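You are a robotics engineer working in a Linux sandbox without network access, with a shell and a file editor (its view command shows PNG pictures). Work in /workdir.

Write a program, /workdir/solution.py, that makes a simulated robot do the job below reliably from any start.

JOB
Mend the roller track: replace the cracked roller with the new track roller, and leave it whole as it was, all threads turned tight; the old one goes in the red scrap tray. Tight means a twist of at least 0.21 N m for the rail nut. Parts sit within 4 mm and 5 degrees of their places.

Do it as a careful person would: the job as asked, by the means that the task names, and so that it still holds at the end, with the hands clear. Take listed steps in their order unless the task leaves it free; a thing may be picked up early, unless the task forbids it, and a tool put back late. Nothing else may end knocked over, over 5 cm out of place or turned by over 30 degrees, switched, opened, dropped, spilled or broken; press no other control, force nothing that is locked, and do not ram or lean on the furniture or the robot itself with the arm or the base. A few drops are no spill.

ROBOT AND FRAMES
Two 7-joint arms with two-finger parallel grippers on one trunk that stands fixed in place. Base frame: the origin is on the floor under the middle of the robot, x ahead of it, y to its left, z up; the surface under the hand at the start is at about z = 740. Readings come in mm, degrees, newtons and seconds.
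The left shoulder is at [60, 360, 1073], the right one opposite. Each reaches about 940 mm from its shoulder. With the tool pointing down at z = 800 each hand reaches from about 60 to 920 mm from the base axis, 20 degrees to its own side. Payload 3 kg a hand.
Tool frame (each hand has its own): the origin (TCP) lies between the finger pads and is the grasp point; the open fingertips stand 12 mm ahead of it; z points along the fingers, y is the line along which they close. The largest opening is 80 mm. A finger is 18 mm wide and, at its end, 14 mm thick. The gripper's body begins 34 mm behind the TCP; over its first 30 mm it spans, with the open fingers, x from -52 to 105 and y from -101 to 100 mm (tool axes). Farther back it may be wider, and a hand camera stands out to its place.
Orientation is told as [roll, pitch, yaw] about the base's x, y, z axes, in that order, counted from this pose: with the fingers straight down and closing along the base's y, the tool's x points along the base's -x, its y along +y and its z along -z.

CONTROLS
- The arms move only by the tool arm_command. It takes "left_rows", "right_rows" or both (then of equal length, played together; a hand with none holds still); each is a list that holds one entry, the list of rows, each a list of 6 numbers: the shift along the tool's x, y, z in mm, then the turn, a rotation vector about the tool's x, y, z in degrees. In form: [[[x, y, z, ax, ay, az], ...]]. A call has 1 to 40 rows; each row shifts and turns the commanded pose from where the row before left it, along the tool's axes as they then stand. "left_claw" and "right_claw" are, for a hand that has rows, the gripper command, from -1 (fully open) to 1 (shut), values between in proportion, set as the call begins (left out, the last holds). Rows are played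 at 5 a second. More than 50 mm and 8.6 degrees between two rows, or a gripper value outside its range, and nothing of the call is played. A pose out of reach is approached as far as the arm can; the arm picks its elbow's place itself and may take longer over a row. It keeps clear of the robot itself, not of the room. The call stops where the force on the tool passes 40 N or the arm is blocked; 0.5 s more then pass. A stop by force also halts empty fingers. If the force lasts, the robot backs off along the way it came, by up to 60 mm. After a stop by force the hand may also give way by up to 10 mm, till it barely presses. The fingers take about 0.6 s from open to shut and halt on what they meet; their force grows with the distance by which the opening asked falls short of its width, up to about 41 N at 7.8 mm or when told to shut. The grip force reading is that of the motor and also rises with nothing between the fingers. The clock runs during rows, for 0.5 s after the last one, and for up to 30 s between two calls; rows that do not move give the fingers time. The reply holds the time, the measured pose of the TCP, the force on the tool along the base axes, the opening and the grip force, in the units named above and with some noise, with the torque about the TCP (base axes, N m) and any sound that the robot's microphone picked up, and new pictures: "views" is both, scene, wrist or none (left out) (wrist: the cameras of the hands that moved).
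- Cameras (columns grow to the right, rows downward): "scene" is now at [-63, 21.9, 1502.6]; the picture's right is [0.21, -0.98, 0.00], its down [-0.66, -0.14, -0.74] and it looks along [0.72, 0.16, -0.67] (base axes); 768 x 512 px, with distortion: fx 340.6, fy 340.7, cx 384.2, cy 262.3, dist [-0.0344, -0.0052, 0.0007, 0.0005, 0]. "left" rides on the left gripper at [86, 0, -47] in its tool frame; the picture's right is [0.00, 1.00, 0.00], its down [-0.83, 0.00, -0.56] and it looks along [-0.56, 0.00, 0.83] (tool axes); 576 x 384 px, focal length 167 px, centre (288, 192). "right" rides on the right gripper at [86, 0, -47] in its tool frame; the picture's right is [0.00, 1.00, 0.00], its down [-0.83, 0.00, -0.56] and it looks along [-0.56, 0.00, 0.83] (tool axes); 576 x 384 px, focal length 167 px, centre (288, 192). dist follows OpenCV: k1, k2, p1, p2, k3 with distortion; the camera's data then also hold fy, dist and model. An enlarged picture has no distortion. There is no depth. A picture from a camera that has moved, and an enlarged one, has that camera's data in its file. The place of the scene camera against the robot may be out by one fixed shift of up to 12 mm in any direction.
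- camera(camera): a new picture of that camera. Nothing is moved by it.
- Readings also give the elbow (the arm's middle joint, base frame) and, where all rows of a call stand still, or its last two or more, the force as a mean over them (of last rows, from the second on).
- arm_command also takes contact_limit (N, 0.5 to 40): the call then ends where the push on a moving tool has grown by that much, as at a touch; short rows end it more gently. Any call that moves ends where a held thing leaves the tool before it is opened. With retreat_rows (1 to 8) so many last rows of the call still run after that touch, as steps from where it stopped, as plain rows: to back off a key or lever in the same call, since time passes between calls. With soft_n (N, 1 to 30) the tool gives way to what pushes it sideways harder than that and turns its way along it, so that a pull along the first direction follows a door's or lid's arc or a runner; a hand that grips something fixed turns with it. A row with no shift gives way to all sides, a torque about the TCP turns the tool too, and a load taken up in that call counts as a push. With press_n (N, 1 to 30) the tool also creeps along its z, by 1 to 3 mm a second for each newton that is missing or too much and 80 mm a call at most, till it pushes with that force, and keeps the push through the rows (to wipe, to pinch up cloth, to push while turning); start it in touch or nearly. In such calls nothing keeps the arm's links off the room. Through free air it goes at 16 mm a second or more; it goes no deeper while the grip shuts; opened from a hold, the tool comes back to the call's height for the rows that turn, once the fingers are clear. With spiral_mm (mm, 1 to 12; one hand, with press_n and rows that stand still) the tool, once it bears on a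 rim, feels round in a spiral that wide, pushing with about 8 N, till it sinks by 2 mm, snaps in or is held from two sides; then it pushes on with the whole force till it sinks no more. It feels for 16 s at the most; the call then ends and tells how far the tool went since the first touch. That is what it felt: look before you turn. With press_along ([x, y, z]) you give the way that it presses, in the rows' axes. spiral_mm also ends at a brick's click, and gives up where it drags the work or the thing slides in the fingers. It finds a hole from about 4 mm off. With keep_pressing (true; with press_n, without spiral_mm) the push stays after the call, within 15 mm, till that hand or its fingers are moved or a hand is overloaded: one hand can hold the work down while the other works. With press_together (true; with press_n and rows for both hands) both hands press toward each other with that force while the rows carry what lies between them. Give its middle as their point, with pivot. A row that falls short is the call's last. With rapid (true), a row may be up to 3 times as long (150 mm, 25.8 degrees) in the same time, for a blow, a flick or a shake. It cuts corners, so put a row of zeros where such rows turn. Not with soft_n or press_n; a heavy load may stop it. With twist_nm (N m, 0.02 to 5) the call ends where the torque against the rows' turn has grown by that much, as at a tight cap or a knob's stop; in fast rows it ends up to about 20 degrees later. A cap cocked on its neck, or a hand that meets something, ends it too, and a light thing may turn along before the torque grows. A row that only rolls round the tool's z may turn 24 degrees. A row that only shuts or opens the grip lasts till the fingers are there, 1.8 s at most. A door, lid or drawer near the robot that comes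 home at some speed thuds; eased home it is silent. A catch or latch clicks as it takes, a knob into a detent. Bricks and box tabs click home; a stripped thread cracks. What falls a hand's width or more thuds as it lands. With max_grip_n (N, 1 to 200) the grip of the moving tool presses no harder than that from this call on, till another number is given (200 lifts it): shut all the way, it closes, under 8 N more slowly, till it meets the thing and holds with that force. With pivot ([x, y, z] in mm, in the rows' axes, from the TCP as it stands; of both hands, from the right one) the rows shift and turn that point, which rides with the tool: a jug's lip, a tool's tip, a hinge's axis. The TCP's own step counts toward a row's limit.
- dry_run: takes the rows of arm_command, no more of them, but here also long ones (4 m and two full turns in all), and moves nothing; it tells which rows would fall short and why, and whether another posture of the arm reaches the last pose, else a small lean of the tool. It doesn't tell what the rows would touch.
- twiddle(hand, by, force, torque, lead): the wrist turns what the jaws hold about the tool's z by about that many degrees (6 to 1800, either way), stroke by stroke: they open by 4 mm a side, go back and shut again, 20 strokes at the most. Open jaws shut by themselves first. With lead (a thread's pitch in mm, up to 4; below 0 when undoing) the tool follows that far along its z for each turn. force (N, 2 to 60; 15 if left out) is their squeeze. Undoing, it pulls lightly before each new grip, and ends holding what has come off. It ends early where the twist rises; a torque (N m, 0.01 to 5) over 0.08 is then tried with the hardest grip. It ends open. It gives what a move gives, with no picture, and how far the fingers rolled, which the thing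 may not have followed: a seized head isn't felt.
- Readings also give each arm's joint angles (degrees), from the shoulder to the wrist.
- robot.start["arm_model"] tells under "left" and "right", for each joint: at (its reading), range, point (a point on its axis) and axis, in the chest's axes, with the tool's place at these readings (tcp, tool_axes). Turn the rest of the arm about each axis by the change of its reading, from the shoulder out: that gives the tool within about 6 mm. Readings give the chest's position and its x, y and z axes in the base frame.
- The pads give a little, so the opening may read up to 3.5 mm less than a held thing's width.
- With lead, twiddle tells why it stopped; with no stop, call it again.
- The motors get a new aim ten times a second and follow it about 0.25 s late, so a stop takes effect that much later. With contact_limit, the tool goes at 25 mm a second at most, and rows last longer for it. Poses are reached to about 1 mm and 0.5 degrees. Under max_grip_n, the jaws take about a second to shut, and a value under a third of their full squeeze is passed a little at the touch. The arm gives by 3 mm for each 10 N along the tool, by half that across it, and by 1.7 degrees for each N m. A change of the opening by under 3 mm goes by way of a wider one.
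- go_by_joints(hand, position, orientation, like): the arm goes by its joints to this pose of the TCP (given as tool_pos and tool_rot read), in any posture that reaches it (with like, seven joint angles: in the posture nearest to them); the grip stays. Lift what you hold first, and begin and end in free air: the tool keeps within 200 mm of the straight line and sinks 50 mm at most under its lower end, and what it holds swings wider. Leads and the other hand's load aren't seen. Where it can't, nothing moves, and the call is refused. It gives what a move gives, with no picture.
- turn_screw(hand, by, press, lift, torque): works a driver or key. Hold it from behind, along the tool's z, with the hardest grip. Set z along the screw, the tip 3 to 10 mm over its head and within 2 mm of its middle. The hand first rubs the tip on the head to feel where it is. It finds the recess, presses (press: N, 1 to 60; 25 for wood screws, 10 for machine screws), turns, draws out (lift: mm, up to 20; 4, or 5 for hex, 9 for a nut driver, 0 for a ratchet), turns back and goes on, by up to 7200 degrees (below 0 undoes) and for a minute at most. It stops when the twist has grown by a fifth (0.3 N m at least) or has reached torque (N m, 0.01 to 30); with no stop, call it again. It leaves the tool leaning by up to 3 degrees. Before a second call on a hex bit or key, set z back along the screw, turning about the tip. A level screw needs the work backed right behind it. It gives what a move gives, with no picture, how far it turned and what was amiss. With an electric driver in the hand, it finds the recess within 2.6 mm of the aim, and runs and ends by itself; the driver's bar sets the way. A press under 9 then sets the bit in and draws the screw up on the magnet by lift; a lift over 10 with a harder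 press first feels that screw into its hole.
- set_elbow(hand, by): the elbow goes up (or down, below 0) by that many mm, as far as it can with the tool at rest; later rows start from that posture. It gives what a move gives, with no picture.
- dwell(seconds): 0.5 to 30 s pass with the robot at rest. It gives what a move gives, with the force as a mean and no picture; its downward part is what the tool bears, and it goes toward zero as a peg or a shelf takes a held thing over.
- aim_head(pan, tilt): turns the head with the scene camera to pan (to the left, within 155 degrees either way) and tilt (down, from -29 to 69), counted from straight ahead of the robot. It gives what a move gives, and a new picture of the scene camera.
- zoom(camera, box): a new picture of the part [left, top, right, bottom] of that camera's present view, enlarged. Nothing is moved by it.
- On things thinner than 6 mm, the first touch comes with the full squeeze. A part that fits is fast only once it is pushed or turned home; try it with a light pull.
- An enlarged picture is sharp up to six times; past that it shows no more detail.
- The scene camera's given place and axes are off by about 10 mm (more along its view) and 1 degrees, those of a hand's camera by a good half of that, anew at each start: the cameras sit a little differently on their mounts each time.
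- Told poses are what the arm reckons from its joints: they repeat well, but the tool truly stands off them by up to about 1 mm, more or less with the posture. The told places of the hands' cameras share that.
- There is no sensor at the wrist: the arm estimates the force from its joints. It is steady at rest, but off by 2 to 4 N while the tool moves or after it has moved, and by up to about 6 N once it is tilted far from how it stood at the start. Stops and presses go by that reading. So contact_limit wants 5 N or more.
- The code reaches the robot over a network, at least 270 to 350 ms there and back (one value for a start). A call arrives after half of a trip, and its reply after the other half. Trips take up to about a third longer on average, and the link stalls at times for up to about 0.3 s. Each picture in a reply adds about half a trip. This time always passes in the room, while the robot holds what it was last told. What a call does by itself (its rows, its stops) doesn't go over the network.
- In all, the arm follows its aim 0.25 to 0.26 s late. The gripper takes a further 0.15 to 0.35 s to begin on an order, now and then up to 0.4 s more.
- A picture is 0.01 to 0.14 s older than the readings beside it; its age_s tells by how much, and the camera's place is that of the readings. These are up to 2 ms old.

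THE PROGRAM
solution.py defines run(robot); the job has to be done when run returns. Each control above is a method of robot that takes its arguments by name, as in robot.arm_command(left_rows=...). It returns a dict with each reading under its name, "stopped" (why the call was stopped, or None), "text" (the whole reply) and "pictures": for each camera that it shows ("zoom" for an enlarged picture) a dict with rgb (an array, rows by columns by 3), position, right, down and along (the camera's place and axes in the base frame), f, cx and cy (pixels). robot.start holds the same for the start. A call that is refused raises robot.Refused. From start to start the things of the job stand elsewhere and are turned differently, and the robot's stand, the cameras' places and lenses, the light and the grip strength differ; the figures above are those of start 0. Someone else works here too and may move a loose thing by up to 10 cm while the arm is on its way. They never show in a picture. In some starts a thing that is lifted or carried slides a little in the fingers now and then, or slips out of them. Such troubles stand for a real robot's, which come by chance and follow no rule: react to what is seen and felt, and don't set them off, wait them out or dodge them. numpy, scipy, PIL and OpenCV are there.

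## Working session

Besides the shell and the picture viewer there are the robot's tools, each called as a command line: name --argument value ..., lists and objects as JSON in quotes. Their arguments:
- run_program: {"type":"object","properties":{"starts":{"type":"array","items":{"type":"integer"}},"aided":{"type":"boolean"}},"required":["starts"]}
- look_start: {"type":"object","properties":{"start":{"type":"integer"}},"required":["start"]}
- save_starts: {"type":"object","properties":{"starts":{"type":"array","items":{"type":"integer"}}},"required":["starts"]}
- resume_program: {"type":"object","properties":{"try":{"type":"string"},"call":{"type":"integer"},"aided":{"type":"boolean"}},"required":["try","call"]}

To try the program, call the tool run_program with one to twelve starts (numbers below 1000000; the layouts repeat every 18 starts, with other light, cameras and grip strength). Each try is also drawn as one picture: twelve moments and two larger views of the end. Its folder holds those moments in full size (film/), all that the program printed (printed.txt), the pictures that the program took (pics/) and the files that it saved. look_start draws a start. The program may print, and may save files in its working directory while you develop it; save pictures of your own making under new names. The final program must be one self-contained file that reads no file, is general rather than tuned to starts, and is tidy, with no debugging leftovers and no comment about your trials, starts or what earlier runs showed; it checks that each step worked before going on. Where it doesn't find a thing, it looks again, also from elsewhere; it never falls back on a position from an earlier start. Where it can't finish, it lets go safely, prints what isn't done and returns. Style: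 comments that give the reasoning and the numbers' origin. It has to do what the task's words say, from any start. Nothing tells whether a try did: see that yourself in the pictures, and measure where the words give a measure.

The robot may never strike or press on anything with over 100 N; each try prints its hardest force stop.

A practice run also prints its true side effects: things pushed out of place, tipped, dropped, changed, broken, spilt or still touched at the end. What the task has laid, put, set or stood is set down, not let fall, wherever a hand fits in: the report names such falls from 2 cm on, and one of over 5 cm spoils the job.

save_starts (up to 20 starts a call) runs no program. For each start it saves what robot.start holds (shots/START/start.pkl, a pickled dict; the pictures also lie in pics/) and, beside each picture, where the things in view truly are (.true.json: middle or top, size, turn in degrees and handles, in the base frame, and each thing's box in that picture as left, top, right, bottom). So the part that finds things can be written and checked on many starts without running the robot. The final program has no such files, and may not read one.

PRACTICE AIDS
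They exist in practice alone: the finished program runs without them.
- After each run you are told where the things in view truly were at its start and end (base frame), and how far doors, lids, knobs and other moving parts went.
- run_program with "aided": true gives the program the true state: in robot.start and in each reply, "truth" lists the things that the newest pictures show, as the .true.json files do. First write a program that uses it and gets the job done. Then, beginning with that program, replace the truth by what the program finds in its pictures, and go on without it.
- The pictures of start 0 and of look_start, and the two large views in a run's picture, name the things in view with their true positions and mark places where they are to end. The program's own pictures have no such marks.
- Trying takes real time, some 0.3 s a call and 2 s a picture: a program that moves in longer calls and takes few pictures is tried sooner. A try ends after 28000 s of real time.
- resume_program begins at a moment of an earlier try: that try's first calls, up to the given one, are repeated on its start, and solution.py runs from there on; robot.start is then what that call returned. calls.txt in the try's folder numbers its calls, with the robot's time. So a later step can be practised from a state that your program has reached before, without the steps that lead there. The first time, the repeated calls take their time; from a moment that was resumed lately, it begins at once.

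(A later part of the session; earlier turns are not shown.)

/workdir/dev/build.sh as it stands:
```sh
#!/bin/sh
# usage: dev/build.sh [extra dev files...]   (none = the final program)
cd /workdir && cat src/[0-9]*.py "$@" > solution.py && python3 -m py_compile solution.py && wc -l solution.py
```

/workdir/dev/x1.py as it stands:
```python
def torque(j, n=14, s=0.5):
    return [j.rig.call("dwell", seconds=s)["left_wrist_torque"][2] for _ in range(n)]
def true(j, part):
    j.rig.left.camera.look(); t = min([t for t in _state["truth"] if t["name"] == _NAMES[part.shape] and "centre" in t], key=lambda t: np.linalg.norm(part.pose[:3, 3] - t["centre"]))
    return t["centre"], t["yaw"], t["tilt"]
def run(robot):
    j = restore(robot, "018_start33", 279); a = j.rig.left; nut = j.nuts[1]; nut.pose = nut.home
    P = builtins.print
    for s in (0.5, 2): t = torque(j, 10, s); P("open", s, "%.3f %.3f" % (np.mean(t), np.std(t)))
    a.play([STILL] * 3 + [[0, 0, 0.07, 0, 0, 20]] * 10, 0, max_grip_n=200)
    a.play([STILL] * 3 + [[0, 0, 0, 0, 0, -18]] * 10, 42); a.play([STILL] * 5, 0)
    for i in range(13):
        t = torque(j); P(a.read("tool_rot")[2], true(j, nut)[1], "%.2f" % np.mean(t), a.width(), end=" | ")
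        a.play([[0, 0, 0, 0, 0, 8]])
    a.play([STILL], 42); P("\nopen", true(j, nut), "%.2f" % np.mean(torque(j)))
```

```bash
cd /workdir && cat src/40_search.py src/50_robot.py
```

```text
def guesses(view, shape, lie, near, radius, count):
    """The poses within radius of near at which the shape best covers a patch of its colour.

    lie is the shape's pose but for its place and heading."""
    step = 6.0
    pixels = grid(np.arange(1, view.size[1], 3), np.arange(1, view.size[0], 3))[:, ::-1]
    in_sight = np.uint8(view.shows(view.on_plane(pixels, lie[2, 3]))).reshape((view.size[1] + 1) // 3, -1)
    in_sight = cv2.erode(cv2.resize(in_sight, view.size.tolist()), np.ones((3, 3)))
    patch = np.float32(np.where(in_sight, shape.colour(cv2.GaussianBlur(view.rgb, (0, 0), 1)), 0.3))
    span = np.arange(-radius, radius + 1, step)
    centres = grid(near[0] + span, near[1] + span, [lie[2, 3]]).reshape(len(span), -1, 3)
    centres = centres[view.sample(view.project(centres), patch) > 0.5][:30000]
    if not len(centres):
        return []
    stations = shape.half[0] * np.linspace(-0.85, 0.85, 7)
    beyond = shape.half[0] + shape.half[2]
    yaws = np.arange(-90, 90, np.degrees(1.5 * step / shape.half[0]))
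    scores = []
    for yaw in yaws:
        axes = (pose(yaw=yaw) @ lie)[:3, :3]
        across = np.cross(axes[:, 0], view.eye - centres)
        across /= np.linalg.norm(across, axis=1, keepdims=True)
        breadth = abs(across @ axes @ shape.anchors.T).max(1, keepdims=True)

        def cover(along, aside):
            points = np.stack([centres + a * axes[:, 0] + b * across for a in along for b in aside], 1)
            return view.sample(view.project(points), patch).mean(1)

        scores.append(cover(stations, (-0.6 * breadth, 0.6 * breadth))
                      - 0.7 * cover(stations[::2], (-breadth - step, breadth + step))
                      - 0.3 * cover((-beyond, beyond), [0]))
    best, found = np.max(scores, 0), []
    while len(found) < count and best.max() > 0.25:
        i = best.argmax()
        found.append(pose(*centres[i, :2], yaw=yaws[np.argmax([score[i] for score in scores])]) @ lie)
        best[(abs(apply(inverse(found[-1]), centres)) < shape.half + step).all(1)] = 0
    return found


def match(shape, views, start, freedom):
    """Fit one shape. A poor fit may have caught a wrong edge, and is begun again a little aside.
    Its support counts only as far as the shape's colour fills the outline."""
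    T, support = start, 0.0
    for step in (np.zeros(6), *1.5 * freedom.T[:2], *-1.5 * freedom.T[:2]):
        if support < 0.8:
            found = fit([(shape, np.eye(4))], views, nudged(start, step), freedom)
            T, support = found if found[1] > support + 0.03 else (T, support)
    colours = np.concatenate([view.colours(shape, T) for view in views])
    return T, support * ramp(shape.colour(colours).mean(), 0.2, 0.5) if len(colours) > 8 else 0.0


def find_track(view, near, radius):
    """The pose of the whole track as this view shows it, and the support for it."""
    rail_places = [place for shape, place in TRACK if shape is RAIL]
    rails = guesses(view, RAIL, pose(z=TABLE_Z + rail_places[0][2, 3]), near, radius + STUD_Y, 3)
    starts = [rail @ inverse(place) for rail in rails for place in rail_places]
    # The leeway covers a camera that is not yet corrected: 20 mm and 1 degree.
    fits = [fit(TRACK, [view], start, leeway(12, 12, 12, 0.7, 0.7, 2))
            for start in starts if abs(start[:2, 3] - near).max() < radius]
    return max(fits, key=lambda found: found[1], default=(None, 0.0))


def roller_places(track):
    return [track @ pose(x=x, z=ROLLER_Z, yaw=-90) for x in ROLLER_X]


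def roller_colours(view, track):
    """The colour of each of the track's rollers, scaled to a mean of 1."""
    colours = np.array([np.median(view.colours(ROLLER, place), 0) for place in roller_places(track)])
    return colours / colours.mean(1, keepdims=True)


# --------------------------------------------------------------------------------------------
# The robot. A hand's frame lies at its TCP with z away from the fingertips and its camera
# toward -x, so that its pose reads just as tool_pos and tool_rot do.
# --------------------------------------------------------------------------------------------

class Setback(Exception):
    """A step went wrong in a way that a new attempt may mend."""


class Failure(Exception):
    """The job can't be finished."""


TOOL = np.diag([-1.0, 1.0, -1.0, 1.0])      # the tool's frame in the hand's
STILL = [0.0] * 6
WRIST_LOW, WRIST_HIGH = -209.0, 119.0       # range of the last joint, from the arm's model
REACH = 800.0       # from under the shoulder, with the fingers down near the table
TOUCH = 7.0         # N; a moving arm's force reading is off by up to 4
HARDEST = 200.0     # the grip limit that lifts all limits


def gripper_boxes(opening):
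    """The hand as boxes (low corner, high corner): body, camera, wrist and the slanting fingers."""
    boxes = [((-26, -101, 34), (26, 101, 100)), ((-105, -25, 34), (-26, 25, 80)),
             ((-52, -52, 70), (52, 52, 150)), ((-90, -90, 150), (90, 90, 260))]
    for bottom, top, thickness in ((-12, 0, 15), (0, 12, 22), (12, 34, 45)):
        inner, outer = opening / 2, opening / 2 + thickness
        boxes += [((-9, inner, bottom), (9, outer, top)), ((-9, -outer, bottom), (9, -inner, top))]
    return np.array(boxes, float)


def gripper_points(opening):
    """Points on all faces of the hand that look down."""
    return np.concatenate([box_points(low, (*high[:2], low[2]), 6 if low[2] < 70 else 15)
                           for low, high in gripper_boxes(opening)])


class Camera:
    """A camera, with what has been learnt about its true place and its colour cast."""

    def __init__(self, rig, name, carrier=lambda: np.eye(4)):
        self.rig, self.name, self.carrier = rig, name, carrier
        self.mount, self.gains = np.eye(4), np.ones(3)
        self.take_place(rig.readings)

    def take_place(self, reply):
        self.whole = View(reply["pictures"][self.name], np.eye(4))
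        self.seat = inverse(self.carrier()) @ self.whole.told

    def look(self, points=None, screens=()):
        """A new view, enlarged round the points. Zooming also takes the distortion out."""
        size = self.whole.size
        middle, scale = size / 2, 1.0
        if points is not None:
            self.whole.remount(inverse(self.whole.told) @ self.carrier() @ self.seat @ self.mount)
            pixels = np.clip(self.whole.project(points), 0, size)
            scale = max(*np.ptp(pixels, axis=0) / size, 1 / 5)
            middle = np.clip((pixels.min(0) + pixels.max(0)) / 2, scale * size / 2, size - scale * size / 2)
        box = np.rint(np.r_[middle - scale * size / 2, middle + scale * size / 2]).astype(int).tolist()
        picture = self.rig.call("zoom", camera=self.name, box=box)["pictures"]["zoom"]
        grippers = [(arm.pose(), gripper_boxes(arm.width())) for arm in self.rig.arms]
        return View(picture, self.mount, self.gains, [*grippers, *screens])


class Arm:
    def __init__(self, rig, name):
        self.rig, self.name = rig, name
        self.side = 1 if name == "left" else -1
        self.shoulder = np.array([60.0, 360.0 * self.side])
        self.aside = pose(330, 590 * self.side, 1080)       # out of the scene camera's view of the table
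        self.aim = self.pose()                              # the commanded pose, from which rows count
        self.load, self.held = None, None                   # the part in the fingers and its pose in them
        self.camera = Camera(rig, name, self.pose)

    def read(self, reading):
        return self.rig.readings[f"{self.name}_{reading}"]

    def pose(self):
        return pose(*self.read("tool_pos"), *self.read("tool_rot"))

    def width(self):
        return self.read("width")

    def stretch(self, T):
        return np.linalg.norm(T[:2, 3] - self.shoulder)

    def bearing(self, T):
        return np.degrees(np.arctan2(*(T[:2, 3] - self.shoulder)[::-1]))

    def winding(self, T):
        """The last joint's angle at this pose, to about 13 degrees (the elbow's place has a say)."""
        middle = (WRIST_LOW + WRIST_HIGH) / 2
        return middle + wrap(self.side * (heading(T) - self.bearing(T)) - middle)

    def wound(self, T, winding):
        """The pose at T's place, fingers down, with the last joint at about this angle."""
        return pose(*T[:3, 3], yaw=self.bearing(T) + self.side * winding)

    def can_turn_to(self, T):
        return WRIST_LOW + 20 < self.winding(T) < WRIST_HIGH - 20

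    def way(self, start, goal, step):
        """Poses from start to goal, a row apart, turning the way round that the wrist allows."""
        a, b = [np.r_[T[:3, 3], Rotation.from_matrix(T[:3, :3]).as_euler("xyz", degrees=True)[:2],
                      self.bearing(T) + self.side * self.winding(T)] for T in (start, goal)]
        count = max(np.linalg.norm((b - a)[:3]) / step, abs(b - a)[3:].sum() / 8, 1)
        return [pose(*at) for at in np.linspace(a, b, int(np.ceil(count - 1e-6)) + 1)]

    def command(self, control, **arguments):
        """Call a control that moves this arm, and see that the load is still there."""
        reply = self.rig.call(control, **arguments)
        self.aim = self.pose()
        if self.load:
            self.load.pose = self.aim @ self.held
            if self.width() < self.load.width - 5:
                lost, self.load = self.load, None
                raise Setback(f"the {lost.name} has left the fingers")
        return reply

    def play(self, rows, opening=None, **options):
        """Play rows; returns why they were stopped, or None."""
        if opening is not None:
            options[f"{self.name}_claw"] = float(np.clip(1 - opening / 40, -1, 1))
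        for first in range(0, len(rows), 40):
            batch, meant = np.array(rows[first:first + 40], float), self.aim @ TOOL
            for row in batch:
                meant = meant @ nudged(np.eye(4), row)
            reply = self.command("arm_command", **{f"{self.name}_rows": [batch.tolist()]}, **options)
            if reply["stopped"]:
                return reply["stopped"]
            # After plain rows the robot keeps its commanded pose, which the tool misses a little.
            miss = difference(meant @ TOOL, self.aim)
            if "press_n" not in options and abs(miss).max() < 3:
                self.aim = nudged(meant @ TOOL, 0.25 * miss)
        return None

    def move(self, *goals, step=40.0, **options):
        """Go straight from goal to goal; returns why the move was stopped, or None."""
        for _ in range(3):
            path = [self.aim]
            for goal in goals:
                path += self.way(path[-1], goal, step)[1:]
            rows = [difference(np.eye(4), TOOL @ inverse(a) @ b @ TOOL) for a, b in zip(path, path[1:])]
            stopped = self.play(rows, **options)
            if stopped or abs(difference(self.pose(), goals[-1])).max() < 3:
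                return stopped
            nearest = np.argmin([np.linalg.norm(difference(self.pose(), goal)) for goal in goals])
            goals = goals[nearest:]
        raise Setback(f"the {self.name} arm falls short of its goal")

    def lower(self, goal):
        """Feel the way down to 4 mm past goal; returns how far above goal the hand ends.

        A stop takes 0.25 s and the arm gives 3 mm for 10 N, so 15 mm/s adds about 12 N to a touch."""
        self.move(raised(goal, -4), step=3, contact_limit=TOUCH)
        return self.pose()[2, 3] - goal[2, 3]

    def stroke(self, sense, opening, advance=0.0, **options):
        """Set the fingers, then roll the wrist clockwise (sense 1) or back to near the end of its
        range, advancing so many mm for a turn. Returns the degrees rolled and the stop, if any."""
        start = self.read("joint angles")[6]
        end = WRIST_LOW + 20 if sense * self.side > 0 else WRIST_HIGH - 20
        by = self.side * (start - end)
        count = int(abs(by) / 24) + 1
        rows = [STILL] * 3 + [[0, 0, advance * by / 360 / count, 0, 0, by / count]] * count
        stopped = self.play(rows, opening, **options)
        return abs(self.read("joint angles")[6] - start), stopped

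    def let_go(self):
        """Open the fingers just clear of the load."""
        part, self.load = self.load, None
        self.play([STILL], part.opening)


class Rig:
    """The robot with its newest readings."""

    def __init__(self, robot):
        self.robot, self.readings = robot, dict(robot.start)
        self.scene = Camera(self, "scene")
        self.left, self.right = self.arms = Arm(self, "left"), Arm(self, "right")

    def call(self, control, **arguments):
        try:
            reply = getattr(self.robot, control)(**arguments)
        except self.robot.Refused as refusal:
            raise Setback(f"{control} was refused: {refusal}") from refusal
        self.readings.update(reply)
        return reply
```

```bash
cd /workdir && cat src/60_bench.py src/70_handling.py
```

```text
# --------------------------------------------------------------------------------------------
# The bench: what is where, and where there is room for a hand or a part.
# --------------------------------------------------------------------------------------------

class Part:
    """A loose thing, with its pose as last seen, its home on the track and its spot on the table."""

    # The size of its box, and how far above its middle the TCP holds it. The fingertips stand
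    # 12 mm ahead of the TCP and have to clear what the part lies on, and the gripper's body has
    # to clear the stud that sticks out of a rail.
    KINDS = {NUT: ((2 * NUT_RADIUS, 2 * NUT_RADIUS, NUT_HEIGHT), 5.0),
             RAIL: ((RAIL_LENGTH, RAIL_WIDTH, RAIL_HEIGHT), 11.0),
             ROLLER: ((AXLE_LENGTH, 2 * ROLLER_RADIUS, 2 * ROLLER_RADIUS), 1.0),
             CRACKED_ROLLER: ((AXLE_LENGTH, 2 * ROLLER_RADIUS, 2 * ROLLER_RADIUS), 1.0),
             TRAY: ((TRAY_LENGTH, TRAY_WIDTH, TRAY_HEIGHT), None)}

    def __init__(self, name, shape, home=None):
        self.name, self.shape = name, shape
        self.pose, self.home, self.spot = home, home, None
        size, self.grip_height = self.KINDS[shape]
        self.half = np.array(size) / 2
        self.width = size[1]
        self.opening = self.width + 12      # no more fits between two of the track's rollers
        self.is_roller = shape in (ROLLER, CRACKED_ROLLER)
        x, y, z = self.half
        self.boxes = np.array([(-self.half, self.half)])
        if self.is_roller:      # the tube with its caps, and the axle
            self.boxes = np.array([((-100, -y, -z), (100, y, z)), ((-x, -4, -4), (x, 4, 4))])
        elif shape is TRAY:     # four walls
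            self.boxes = np.array([((-x, -y, -z), (x, 4 - y, z)), ((-x, y - 4, -z), (x, y, z)),
                                   ((-x, -y, -z), (4 - x, y, z)), ((x - 4, -y, -z), (x, y, z))])

    def corners(self, T, margin=0.0):
        return apply(T, (self.half + margin) * grid((-1, 1), (-1, 1), (-1, 1)))

    def points(self):
        return np.concatenate([box_points(*box) for box in self.boxes])

    def lies(self):
        """The ways in which it can lie, as poses but for place and heading."""
        return [pose(z=TABLE_Z + self.half[2])]

    def leeway(self, T):
        """How far off a guess may be. Heights and tilts are all but fixed by what things lie on."""
        if self.shape is NUT:
            return leeway(4, 4, 2, yaw=12)
        if self.shape is TRAY:
            return leeway(10, 5, yaw=2, axes=T)
        return leeway(6, 4, 2, pitch=0.7, yaw=2, axes=T)

    def hold_leeway(self, hand):
        """The same in the fingers, where it can only slide and turn between the pads."""
        return np.c_[leeway(x=4, pitch=3, axes=hand),
                     leeway(y=0.5, z=3, roll=0.3, yaw=12 if self.shape is NUT else 0.3, axes=hand)]

    def settled(self, T):
        """A measured pose without its noise in height and tilt, if it is all but flat on the table."""
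        for lie in self.lies():
            flat = pose(*T[:2, 3], yaw=heading(T)) @ lie
            if abs(difference(flat, T)).max() < 3:
                return flat
        return T

    def is_home(self, proud=2.5):
        """Whether it was last seen at its home, or up to so many mm straight above it.

        One end of a roller that misses its pocket lifts its middle by 4.5 mm."""
        offset = self.pose[:3, 3] - self.home[:3, 3]
        axis, limit = (2, 12) if self.shape is NUT else (0, 3)
        askew = abs(wrap(angle_between(self.pose[:3, axis], self.home[:3, axis]), 180))
        return np.linalg.norm(offset[:2]) < 4 and abs(offset[2]) < proud and askew < limit


def fill_hull(image, pixels):
    cv2.fillConvexPoly(image, cv2.convexHull(np.int32(np.rint(pixels))), 1)


class Bench:
    """Maps of the table, as arrays of square cells over all that the arms can reach."""

    CELL = 3.0
    XS, YS = np.arange(120, 1130, CELL), np.arange(-700, 1000, CELL)

    def __init__(self):
        self.places = grid(self.XS, self.YS, [TABLE_Z]).reshape(len(self.XS), len(self.YS), 3)
        self.ground = np.full(self.places.shape[:2], TABLE_Z)       # the top of all but the loose parts
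        self.track, self.parts = None, []

    def cells(self, points):
        index = np.rint((np.asarray(points)[..., :2] - self.places[0, 0, :2]) / self.CELL).astype(int)
        return tuple(np.moveaxis(np.clip(index, 0, np.array(self.ground.shape) - 1), -1, 0))

    def stamp(self, relief, corners):
        """Raise the relief, under the hull of some points, to the highest of them."""
        covered = np.zeros(relief.shape, np.uint8)
        fill_hull(covered, np.c_[self.cells(corners)[::-1]])
        np.maximum(relief, covered * corners[:, 2].max(), out=relief)

    def chart(self, view):
        """Enter the track's frame, and whatever else the scene view shows that isn't bare table."""
        smooth = cv2.GaussianBlur(view.rgb, (0, 0), 1.2)
        value, bare = smooth.max(2), table_top(smooth) > 0.5
        # The floor has the table's hue, but is far darker. What the known things hide counts as bare.
        bare = np.uint8(ndimage.binary_opening(bare & (value > 0.4 * np.percentile(value[bare], 70)), iterations=2))
        for low, high in FRAME:
            fill_hull(bare, view.project(apply(self.track, box_corners(low - 4, high + 4))))
        for part in self.parts:
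            fill_hull(bare, view.project(part.corners(part.pose, 4)))
        patches = ndimage.label(bare)[0]
        table = patches == np.bincount(patches[patches > 0]).argmax()
        other = np.float32(ndimage.binary_opening(~table, iterations=2))
        # A thing is tall, like the leaflet's board, if it hides the table right up to 180 mm above
        # its foot. The rest is taken as low, which also keeps parts off the table's edges.
        hidden = [view.sample(view.project(self.places + z * UP), other) > 0.5 for z in range(0, 181, 10)]
        self.ground = TABLE_Z + np.where(np.all(hidden, 0), 280, hidden[0] * REST_HEIGHT)
        for box in FRAME:
            self.stamp(self.ground, apply(self.track, box_corners(*box)))

    def screens(self, part):
        """All that is known to stand on the table but one part, as screens for a view."""
        return [(self.track, FRAME)] + [(other.pose, other.boxes) for other in self.parts if other is not part]

    def relief(self, without, margin):
        """The top of everything but one part, each thing widened by margin."""
        relief = self.ground.copy()
        for part in self.parts:
            if part is not without:
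                for box in part.boxes:
                    self.stamp(relief, apply(part.pose, box_corners(*box)))
        cells = 2 * round(margin / self.CELL) + 1
        return cv2.dilate(relief, cv2.getStructuringElement(cv2.MORPH_ELLIPSE, (cells, cells)))

    def headroom(self, relief, T, points):
        """How far points that ride with T could sink before one of them meets the relief."""
        points = apply(T, points)
        return (points[:, 2] - relief[self.cells(points)]).min()

    def free_spot(self, part, arms):
        """The pose nearest to its home at which the part can lie on bare table for these arms."""
        relief = self.relief(part, 0)
        for other in self.parts:
            for T in (other.pose, other.spot):
                if other is not part and T is not None:
                    self.stamp(relief, other.corners(T))
        room = ndimage.distance_transform_edt(relief <= TABLE_Z) * self.CELL
        relief = ndimage.maximum_filter(relief, 7)
        hand, centres = gripper_points(part.opening), self.places[::3, ::3].reshape(-1, 3)
        plan = np.r_[box_points(-part.half * (1, 1, 0), part.half * (1, 1, 0), 15),
                     grid([0], np.array([-1, 1]) * (part.opening / 2 + 12), [0])]
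        for arm in arms:
            stretch = np.linalg.norm(centres[:, :2] - arm.shoulder, axis=1)
            centres = centres[(stretch > 330) & (stretch < REACH - 30)]
        options = []
        for yaw in (0, -30, -60, -90, -120, -150):
            gap = room[self.cells(centres[:, None] + apply(pose(yaw=yaw), plan))].min(1)
            turn = abs(wrap(yaw - heading(part.home))) * (part.shape is not NUT)
            cost = np.linalg.norm(centres - part.home[:3, 3], axis=1) + turn + 5 * np.maximum(45 - gap, 0)
            options += [(c, *centre[:2], yaw) for c, centre in zip(cost[gap > 15], centres[gap > 15])]
        for _, x, y, yaw in sorted(options):
            spot = pose(x, y, TABLE_Z + part.half[2], yaw=yaw)
            if arms[0].can_turn_to(spot) and self.headroom(relief, raised(spot, part.grip_height), hand) > 2:
                return spot
        raise Failure(f"there is no room on the table for the {part.name}")

    def grasp(self, part, arm):
        """The best pose of the hand round a part at which the hand meets nothing else."""
        if part.is_home() and part.shape is not NUT:
            return raised(part.pose, part.grip_height)
        options = []
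        if part.shape is NUT:
            options += [(abs(winding + 45), raised(arm.wound(part.pose, winding), part.grip_height))
                        for winding in range(-180, 91, 15)]
        else:
            # A round roller can also be gripped with the hand leaning away from what is beside it.
            for turn, shift, lean in grid((0, 180), np.arange(-80, 81, 8), (0, -7, 7, -14, 14)):
                if part.is_roller or lean == 0:
                    T = part.pose @ pose(shift, yaw=turn) @ pose(roll=lean) @ pose(z=part.grip_height + abs(lean) / 7)
                    awkward = abs(arm.winding(T) + 45) / 20 if part.is_roller else turn
                    options.append((abs(shift) + abs(lean) + awkward, T))
        relief, hand = self.relief(part, 4), gripper_points(part.opening)
        for _, T in sorted(options, key=lambda option: option[0]):
            if arm.can_turn_to(T) and self.headroom(relief, T, hand) > 1:
                return T
        raise Failure(f"the hand doesn't fit round the {part.name}")


# --------------------------------------------------------------------------------------------
# Handling: finding, gripping, carrying and setting down any of the parts.
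# --------------------------------------------------------------------------------------------

class Handler:
    SURE = 0.6      # support above which a fit is taken for the part; look-alikes stay under it

    def __init__(self, robot):
        self.rig, self.bench = Rig(robot), Bench()

    def travel(self, arm, goal, opening=None):
        """Go to goal, or to just above what is in the way there. A load is carried low."""
        points = gripper_points(max(arm.width(), opening or 0))
        if arm.load:
            points = np.r_[points, apply(arm.held, arm.load.points())]
        relief, start, routes = self.bench.relief(arm.load, 12), arm.aim, []
        # Close to something tall, the hand may have to shift before it turns, or to go round it.
        inward = pose(*(0.35 * (start[:2, 3] + goal[:2, 3]) + 0.3 * arm.shoulder))
        for turn_at in (None, start, goal, inward):
            corners = [start, goal] if turn_at is None else [start, placed(start, turn_at), placed(goal, turn_at), goal]
            path = [at_height(start, 0)]
            for corner in corners[1:]:
                path += arm.way(path[-1], at_height(corner, 0), 15)[1:]
            floor = np.array([10 - self.bench.headroom(relief, T, points) for T in path])
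            routes.append((floor.max() + len(path), path, floor))
        _, path, floor = min(routes, key=lambda route: route[0])
        heights = ndimage.maximum_filter1d(floor, 3)
        heights = np.minimum(np.maximum.accumulate(heights), np.maximum.accumulate(heights[::-1])[::-1])
        if not arm.load:
            heights = np.maximum(heights, np.linspace(start[2, 3], goal[2, 3], len(path)))
        goals = [at_height(T, z) for T, z in zip(path + [goal], [*heights, max(floor[-1], goal[2, 3])])]
        stopped = arm.move(*goals, step=20 if arm.load else 40, opening=opening)
        if stopped:
            raise Setback(f"the {arm.name} arm was stopped on its way: {stopped}")

    def confirm(self, part, camera, *candidates):
        """Look closely at each candidate, and take the best as the part's pose if it is good."""
        screens = self.bench.screens(part)
        found = [match(part.shape, [camera.look(part.corners(T, part.width), screens)], T, part.leeway(T)) for T in candidates]
        T, support = max(found, key=lambda fitted: fitted[1], default=(None, 0.0))
        if support > self.SURE:
            part.pose = part.settled(T)
        return support > self.SURE

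    def spot(self, part, camera, near, radius):
        """Search a camera's whole view for the part."""
        view = camera.look(screens=self.bench.screens(part))
        found = [match(part.shape, [view], guess, 1.4 * part.leeway(guess))
                 for lie in part.lies() for guess in guesses(view, part.shape, lie, near, radius, 6)]
        found.sort(key=lambda fitted: -fitted[1])
        return self.confirm(part, camera, *[T for T, support in found[:3] if support > 0.3])

    def search(self, part, arm):
        """Find a part that isn't where it was: from above, then from the head, then all over the table."""
        print(f"Looking for the {part.name}.")
        self.travel(arm, at_height(arm.wound(arm.aim, arm.winding(arm.aim)), TABLE_Z + 210), opening=80)
        if self.spot(part, arm.camera, arm.aim[:2, 3], 250):
            return
        self.travel(arm, arm.aside)
        if self.spot(part, self.rig.scene, (600, 150), 650):
            return
        for x, y in ((400, 500), (600, 450), (650, 200), (600, -50), (400, 0), (400, 250)):
            self.travel(arm, arm.wound(pose(x, arm.side * y, TABLE_Z + 230), 0))
            if self.spot(part, arm.camera, arm.aim[:2, 3], 300):
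                return
        raise Failure(f"the {part.name} is nowhere to be seen")

    def inspect(self, part, arm):
        """Bring the hand's camera over the part and measure where it lies now."""
        for _ in range(5):
            before = part.pose
            self.travel(arm, raised(self.bench.grasp(part, arm), 60), opening=part.opening)
            if not self.confirm(part, arm.camera, before):
                self.search(part, arm)
            elif np.linalg.norm(part.pose[:3, 3] - before[:3, 3]) < 10:
                return
        raise Setback(f"the {part.name} doesn't stay where it is seen")

    def pick(self, part, arm):
        """Close the fingers on a part, wherever it is now."""
        self.inspect(part, arm)
        grasp = self.bench.grasp(part, arm)
        arm.move(at_height(grasp, arm.aim[2, 3]), raised(grasp, 2 * part.half[2] + 5), step=15)
        if arm.move(grasp, step=4, contact_limit=TOUCH + 2) and arm.pose()[2, 3] > grasp[2, 3] + 3:
            raise Setback(f"the fingers met something on their way to the {part.name}")
        arm.play([STILL] * 4, opening=0, max_grip_n=HARDEST)
        if abs(arm.width() - part.width) > 4:       # the pads give by up to 3.5 mm
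            arm.play([STILL], part.opening)
            raise Setback(f"the fingers missed the {part.name}")
        arm.load, arm.held = part, pose(apply(inverse(arm.pose()), part.pose[:3, 3])[0], 0, -part.grip_height)
        self.check_hold(arm)

    def check_hold(self, arm):
        """Measure how the load sits in the fingers. The pads only let it slide and turn between them."""
        part = arm.load
        arm.command("dwell", seconds=0.5)
        hand = arm.pose()
        start = hand @ arm.held
        # A roller's ends are out of sight of the hand that holds it.
        cameras = [arm.camera, self.rig.scene] if part.is_roller else [arm.camera]
        views = [camera.look(part.corners(start, 15), self.bench.screens(part)) for camera in cameras]
        T, support = match(part.shape, views, start, part.hold_leeway(hand))
        if support > 0.3:
            x, _, z = apply(inverse(hand), T[:3, 3])
            up = hand[:3, :3].T @ T[:3, 2]
            arm.held = pose(x, 0, z, pitch=np.degrees(np.arctan2(up[0], up[2])))
        part.pose = hand @ arm.held

    def lift(self, arm, by):
        """Draw the load straight up; returns whether it came freely."""
        return not arm.move(raised(arm.aim, by), step=3, contact_limit=2 * TOUCH)

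    def present(self, arm, goal, above):
        """Hold the load so many mm above goal; returns the hand's pose that puts it at goal."""
        self.travel(arm, raised(goal, above) @ inverse(arm.held))
        self.check_hold(arm)
        seat = goal @ inverse(arm.held)
        arm.move(at_height(seat, max(arm.aim[2, 3], seat[2, 3] + above)), raised(seat, above), step=8)
        return seat

    def release(self, arm):
        arm.let_go()
        arm.move(raised(arm.aim, 45), step=12)

    def set_down(self, arm, goal):
        """Lower the load till something bears it at goal, and let go."""
        seat = self.present(arm, goal, 10)
        if arm.lower(seat) > 3 and arm.lower(seat) > 3:
            self.lift(arm, 15)
            raise Setback(f"something is in the way of the {arm.load.name}")
        self.release(arm)

    def park(self, arm):
        self.set_down(arm, arm.load.spot)
```

```bash
cd /workdir && cat src/80_job.py
```

```text
# --------------------------------------------------------------------------------------------
# The job.
# --------------------------------------------------------------------------------------------

class Job(Handler):
    def survey(self):
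        """Find the track, correct the cameras on it, find the rest and choose where to lay things."""
        rig, bench = self.rig, self.bench
        for arm in rig.arms:
            arm.move(at_height(arm.aim, arm.aside[2, 3]), arm.aside, opening=80)
        rough = self.sight_track()
        close_up = rig.scene.look(apply(rough, grid((-190, 190), (-170, 170), (0, 110))))
        bench.track = track = self.gauge_track(rough)
        self.correct(rig.scene, close_up, track, (10, 1.0))
        rig.right.move(rig.right.wound(track @ pose(-130, -130, 250), 0))
        self.correct(rig.right.camera, rig.right.camera.look(), track, (5, 0.6))
        rig.right.move(rig.right.aside)

        tints = roller_colours(close_up, track) * rig.scene.gains
        worn = brown(100 * tints)
        if (worn > 0.5).sum() != 1:
            raise Setback("no single roller stands out as the cracked one")
        places = roller_places(track)
        slot = places.pop(worn.argmax())
        self.cracked = Part("cracked roller", CRACKED_ROLLER, slot)
        self.new, self.tray = Part("new roller", ROLLER, slot), Part("scrap tray", TRAY)
        self.rails, self.nuts = [[Part(f"{'left' if place[1, 3] > 0 else 'right'} {name}", shape, track @ place)
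                                  for shape, place in TRACK if shape is kind]
                                 for name, kind in (("rail", RAIL), ("nut", NUT))]
        bench.parts = [*self.rails, *self.nuts, self.cracked, *[Part("roller", ROLLER, place) for place in places]]
        for part in (self.new, self.tray):
            if not self.spot(part, rig.scene, track[:2, 3], 600):
                bench.chart(rig.scene.look())
                self.search(part, rig.left)
                self.travel(rig.left, rig.left.aside)
            bench.parts.append(part)
        bench.chart(rig.scene.look())
        self.cracked.spot = bench.free_spot(self.cracked, rig.arms)
        for part in self.rails + self.nuts:
            part.spot = bench.free_spot(part, [rig.left])

    def sight_track(self):
        """The track's rough pose by the scene camera; the head turns if it doesn't show."""
        for pan in (None, 0, 40, -40):
            if pan is not None:
                self.rig.scene.take_place(self.rig.call("aim_head", pan=pan, tilt=45))
            track, support = find_track(self.rig.scene.look(), (650, 50), 500)
            if support > 0.5:
                return pose(*track[:2, 3], TABLE_Z, yaw=wrap(heading(track), 180))
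        raise Failure("the track is nowhere to be seen")

    def gauge_track(self, track):
        """Measure the track with the left hand's camera. Views from opposite sides tell the
        camera's own error from the track's place; two from afar come first, then close ones."""
        arm, sightings = self.rig.left, []
        for stations in (((0, 240, 45), (0, 240, -135)),
                         ((STUD_Y, 150, -135), (STUD_Y, 150, 45), (-STUD_Y, 150, 80), (-STUD_Y, 150, -100))):
            for y, z, winding in stations:
                arm.move(arm.wound(track @ pose(0, y, z), winding))
                view = arm.camera.look()
                seen, support = (fit(TRACK, [view], track, leeway(4, 4, 4, 0.5, 0.5, 1)) if y else
                                 find_track(view, track[:2, 3], 100))
                if support < 0.4:
                    raise Setback("the left hand's camera doesn't make out the track")
                sightings.append((view, seen))
            arm.camera.mount, poses = calibrate(sightings, TRACK, track, (5, 0.6), leeway(20, 20, yaw=3))
            left_rail, left_nut, right_rail, right_nut = poses
            dx, dy = left_nut[:2, 3] - right_nut[:2, 3]
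            yaws = heading(left_rail), heading(right_rail), np.degrees(np.arctan2(-dx, dy))
            track = pose(*(left_nut[:2, 3] + right_nut[:2, 3]) / 2, TABLE_Z, yaw=np.mean(yaws))
        arm.camera.gains /= np.median(roller_colours(sightings[0][0], track), 0)
        arm.move(raised(arm.aim, 100), arm.aside)
        return track

    @staticmethod
    def correct(camera, view, track, mount_error):
        """Correct a camera's place by the measured track, and its colours by the grey rollers."""
        seen, support = find_track(view, track[:2, 3], 100)
        if support < 0.5:
            raise Setback(f"the {camera.name} camera doesn't make out the track")
        camera.mount, _ = calibrate([(view, seen)], TRACK, track, mount_error, leeway())
        camera.gains /= np.median(roller_colours(view, track), 0)

    def take_off_nut(self, nut):
        arm = self.rig.left
        if not arm.load:
            self.inspect(nut, arm)
            if nut.is_home(THREAD_LENGTH + 3):
                self.unscrew(nut)
            else:
                self.pick(nut, arm)
        self.park(arm)

    def straddle(self, nut, winding):
        """Set the open fingers round a nut on its stud, with the wrist's axis along the stud."""
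        arm = self.rig.left
        grasp = arm.wound(at_height(nut.home, max(nut.pose[2, 3], nut.home[2, 3]) + nut.grip_height), winding)
        self.travel(arm, grasp, nut.opening)
        if arm.move(grasp, step=4, contact_limit=TOUCH + 2) and arm.pose()[2, 3] > grasp[2, 3] + 3:
            raise Setback(f"the fingers met something on their way to the {nut.name}")

    def unscrew(self, nut):
        """Turn a nut off its thread and lift it clear of the stud."""
        arm = self.rig.left
        self.straddle(nut, WRIST_LOW + 35)
        to_go = 360 * (nut.home[2, 3] + THREAD_LENGTH + 0.5 - nut.pose[2, 3]) / THREAD_PITCH
        for _ in range(14):
            to_go -= arm.stroke(-1, 0, THREAD_PITCH, max_grip_n=HARDEST)[0]
            if abs(arm.width() - nut.width) > 4:
                raise Setback(f"the fingers have lost the {nut.name}")
            if to_go < 0:
                on_stud = arm.aim
                arm.load, arm.held = nut, pose(z=-nut.grip_height)
                if not arm.move(raised(on_stud, 6), step=1.5, contact_limit=TOUCH) and self.lift(arm, 12):
                    return
                arm.load = None
                arm.move(on_stud, opening=nut.opening)
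            arm.stroke(1, nut.opening)
        raise Setback(f"the {nut.name} doesn't come off")

    def take_off(self, part):
        """Lift a rail or the cracked roller out of the track and lay it on the table."""
        arm = self.rig.left
        if not arm.load:
            self.pick(part, arm)
        if part.is_home() and not self.lift(arm, 15 if part.is_roller else STUD_TOP - FRAME_HEIGHT + 4):
            arm.lower(part.home @ inverse(arm.held))
            self.release(arm)
            raise Setback(f"the {part.name} sticks")
        self.park(arm)

    def scrap(self, roller):
        """Lay the cracked roller in the tray with the right hand."""
        arm, tray = self.rig.right, self.tray
        if not arm.load:
            self.travel(self.rig.left, self.rig.left.aside)
            self.pick(roller, arm)
        for _ in range(3):
            bed = tray.pose @ pose(z=TRAY_FLOOR + ROLLER_RADIUS - TRAY_HEIGHT / 2)
            bed = min((bed, bed @ pose(yaw=180)), key=lambda T: abs(arm.winding(T) + 45))
            before = tray.pose
            self.travel(arm, bed @ inverse(arm.held))
            if not self.confirm(tray, self.rig.scene, before):
                self.travel(arm, at_height(pose(-250, -150) @ arm.aim, TABLE_Z))
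                if not self.spot(tray, self.rig.scene, before[:2, 3], 300):
                    raise Setback("the scrap tray is out of sight")
            elif abs(difference(before, tray.pose)).max() < 8:
                self.set_down(arm, bed)
                break
        self.travel(arm, raised(arm.aim, 60))
        if arm.load or not self.confirm(roller, arm.camera, bed):
            raise Setback("the cracked roller isn't seen in the tray")
        self.travel(arm, arm.aside)

    def put_back(self, part):
        """Fit the new roller or a rail, and see that it sits."""
        arm = self.rig.left
        if not arm.load:
            self.pick(part, arm)
        seat = self.present(arm, part.home, 15 if part.is_roller else STUD_TOP - FRAME_HEIGHT + 6)
        hover = arm.aim
        proud = arm.lower(seat)
        for _ in range(5):
            if proud < 2:
                break
            if part.is_roller:
                arm.play([STILL] * 3, press_n=7, spiral_mm=6)
            elif proud > DOWEL_TOP - FRAME_HEIGHT + 10:     # on the stud's tip, or on the step to its shank
                arm.play([STILL] * 3, press_n=8, spiral_mm=4 if proud > SHANK_TOP - FRAME_HEIGHT + 8 else 2)
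            else:                                           # on the dowels: swing about the stud
                arm.play([[0, 0, 0, 0, 0, turn] for turn in [0.4] * 7 + [-0.4] * 14 + [0.4] * 7], press_n=6)
            proud = arm.pose()[2, 3] - seat[2, 3]
        self.check_hold(arm)
        if not part.is_home():
            self.lift(arm, hover[2, 3] - arm.aim[2, 3])
            raise Setback(f"the {part.name} doesn't go home")
        self.release(arm)
        self.inspect(part, arm)
        if not part.is_home():
            raise Setback(f"the {part.name} doesn't sit")

    def screw_on(self, nut):
        arm = self.rig.left
        if not arm.load:
            self.inspect(nut, arm)
        if arm.load or not nut.is_home(THREAD_LENGTH + 3):
            self.set_on_stud(nut)
        self.straddle(nut, WRIST_HIGH - 35)
        for _ in range(12):
            if arm.stroke(1, 0, THREAD_PITCH, max_grip_n=15, twist_nm=0.2)[1]:
                break
            arm.stroke(-1, nut.opening)
        for torque in (0.35, 0.28):
            arm.command("twiddle", hand=arm.name, by=180, force=20, torque=torque, lead=THREAD_PITCH)
        arm.move(raised(arm.aim, 30), opening=nut.opening)
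        nut.pose = nut.home
        self.inspect(nut, arm)

    def set_on_stud(self, nut):
        arm = self.rig.left
        if not arm.load:
            self.pick(nut, arm)
        seat = self.present(arm, arm.wound(raised(nut.home, THREAD_LENGTH), 45), NUT_HEIGHT / 2 + 5)
        if arm.lower(seat) > 3:
            arm.play([STILL] * 3, press_n=6, spiral_mm=3)
        self.check_hold(arm)
        if not nut.is_home(THREAD_LENGTH + 3):
            self.lift(arm, 15)
            raise Setback(f"the {nut.name} doesn't go on its stud")
        self.release(arm)
        self.inspect(nut, arm)

    def steps(self):
        """The steps in their order. The parts are only known once the first is done."""
        yield "find the parts", self.survey, ()
        for nut in self.nuts:
            yield f"take off the {nut.name}", self.take_off_nut, (nut,)
        for part in (*self.rails, self.cracked):
            yield f"take off the {part.name}", self.take_off, (part,)
        yield "lay the cracked roller in the tray", self.scrap, (self.cracked,)
        for part in (self.new, *self.rails):
            yield f"fit the {part.name}", self.put_back, (part,)
        for nut in self.nuts:
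            yield f"screw the {nut.name} tight", self.screw_on, (nut,)

    def work(self):
        for name, step, arguments in self.steps():
            print(f"Next: {name}.")
            for _ in range(5):
                try:
                    step(*arguments)
                    break
                except Setback as setback:
                    print(f"Setback: {setback}.")
            else:
                raise Failure(f"couldn't {name}")
        self.travel(self.rig.left, self.rig.left.aside)


def run(robot):
    job = Job(robot)
    try:
        job.work()
        print("The track is mended.")
    except Failure as failure:
        print(f"Not done: {failure}.")
```

```bash
cd /workdir; sed -i 's/"018_start33", 279/"018_start33", 277/' dev/x1.py && dev/build.sh dev/debug.py dev/x1.py
```

```text
1377 solution.py
```

resume_program --try "018_start33" --call 314 --aided true

```text
start 33: the program ran to its end; ended at 1267 s after 251 calls; force stops 0; side effects: rb rail1 is still touched; picture: runs/020_start33/film.png
truly, at the start (base frame, mm): track roller middle [627.0, 150.0, 785.0], turned -90.0 degrees; track roller middle [490.0, 252.0, 765.0], turned 102.0 degrees; track roller middle [777.0, 150.0, 785.0], turned -90.0 degrees; track roller middle [852.0, 150.0, 785.0], turned -90.0 degrees; guide rail middle [740.0, 265.0, 810.0], turned -90.0 degrees; guide rail middle [740.0, 35.0, 810.0], turned -90.0 degrees; rail nut middle [740.0, 265.0, 839.0], turned -90.0 degrees; rail nut middle [740.0, 35.0, 839.0], turned -90.0 degrees; cracked roller middle [702.0, 150.0, 785.0], turned -90.0 degrees; red scrap tray top [740.0, -220.0, 745.0], turned -90.0 degrees; roller rest middle [660.0, 470.0, 749.0], turned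 -90.0 degrees; red scrap tray middle [740.0, -220.0, 760.0], turned -90.0 degrees
truly, at the end (base frame, mm): track roller middle [627.0, 150.0, 785.0], turned -90.0 degrees; track roller middle [703.0, 150.0, 785.0], turned 90.0 degrees; track roller middle [777.0, 150.0, 785.0], turned -90.0 degrees; track roller middle [852.0, 149.0, 785.0], turned -90.0 degrees; guide rail middle [741.0, 265.0, 810.0], turned -89.0 degrees; guide rail middle [740.0, 35.0, 810.0], turned -91.0 degrees; rail nut middle [740.0, 265.0, 839.0], turned 99.0 degrees; rail nut middle [740.0, 35.0, 839.0], turned -14.0 degrees; cracked roller middle [742.0, -218.0, 770.0], turned -180.0 degrees; red scrap tray top [740.0, -220.0, 745.0], turned -90.0 degrees; red scrap tray middle [740.0, -220.0, 760.0], turned -90.0 degrees
open 0.5 -0.031 0.019
open 2 0.041 0.019
-119.3 47.0 -5.36 72.5 | -129.2 47.0 -2.99 53.9 | -135.8 47.0 -2.08 45.9 | -142.7 47.0 -1.58 39.4 | -150.1 47.0 -1.24 34.1 | -157.8 47.0 -1.15 29.8 | -163.9 40.0 -0.06 29.4 | -172.0 32.0 -0.14 29.4 | 179.9 23.0 -0.05 29.4 | 171.9 15.0 -0.17 29.4 | 164.0 7.0 -0.12 29.4 | 157.8 0.0 0.81 30.1 | 147.9 -7.0 -0.03 29.1 | 
open ([740.0, 35.0, 839.0], -15.0, 0) -0.03
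```

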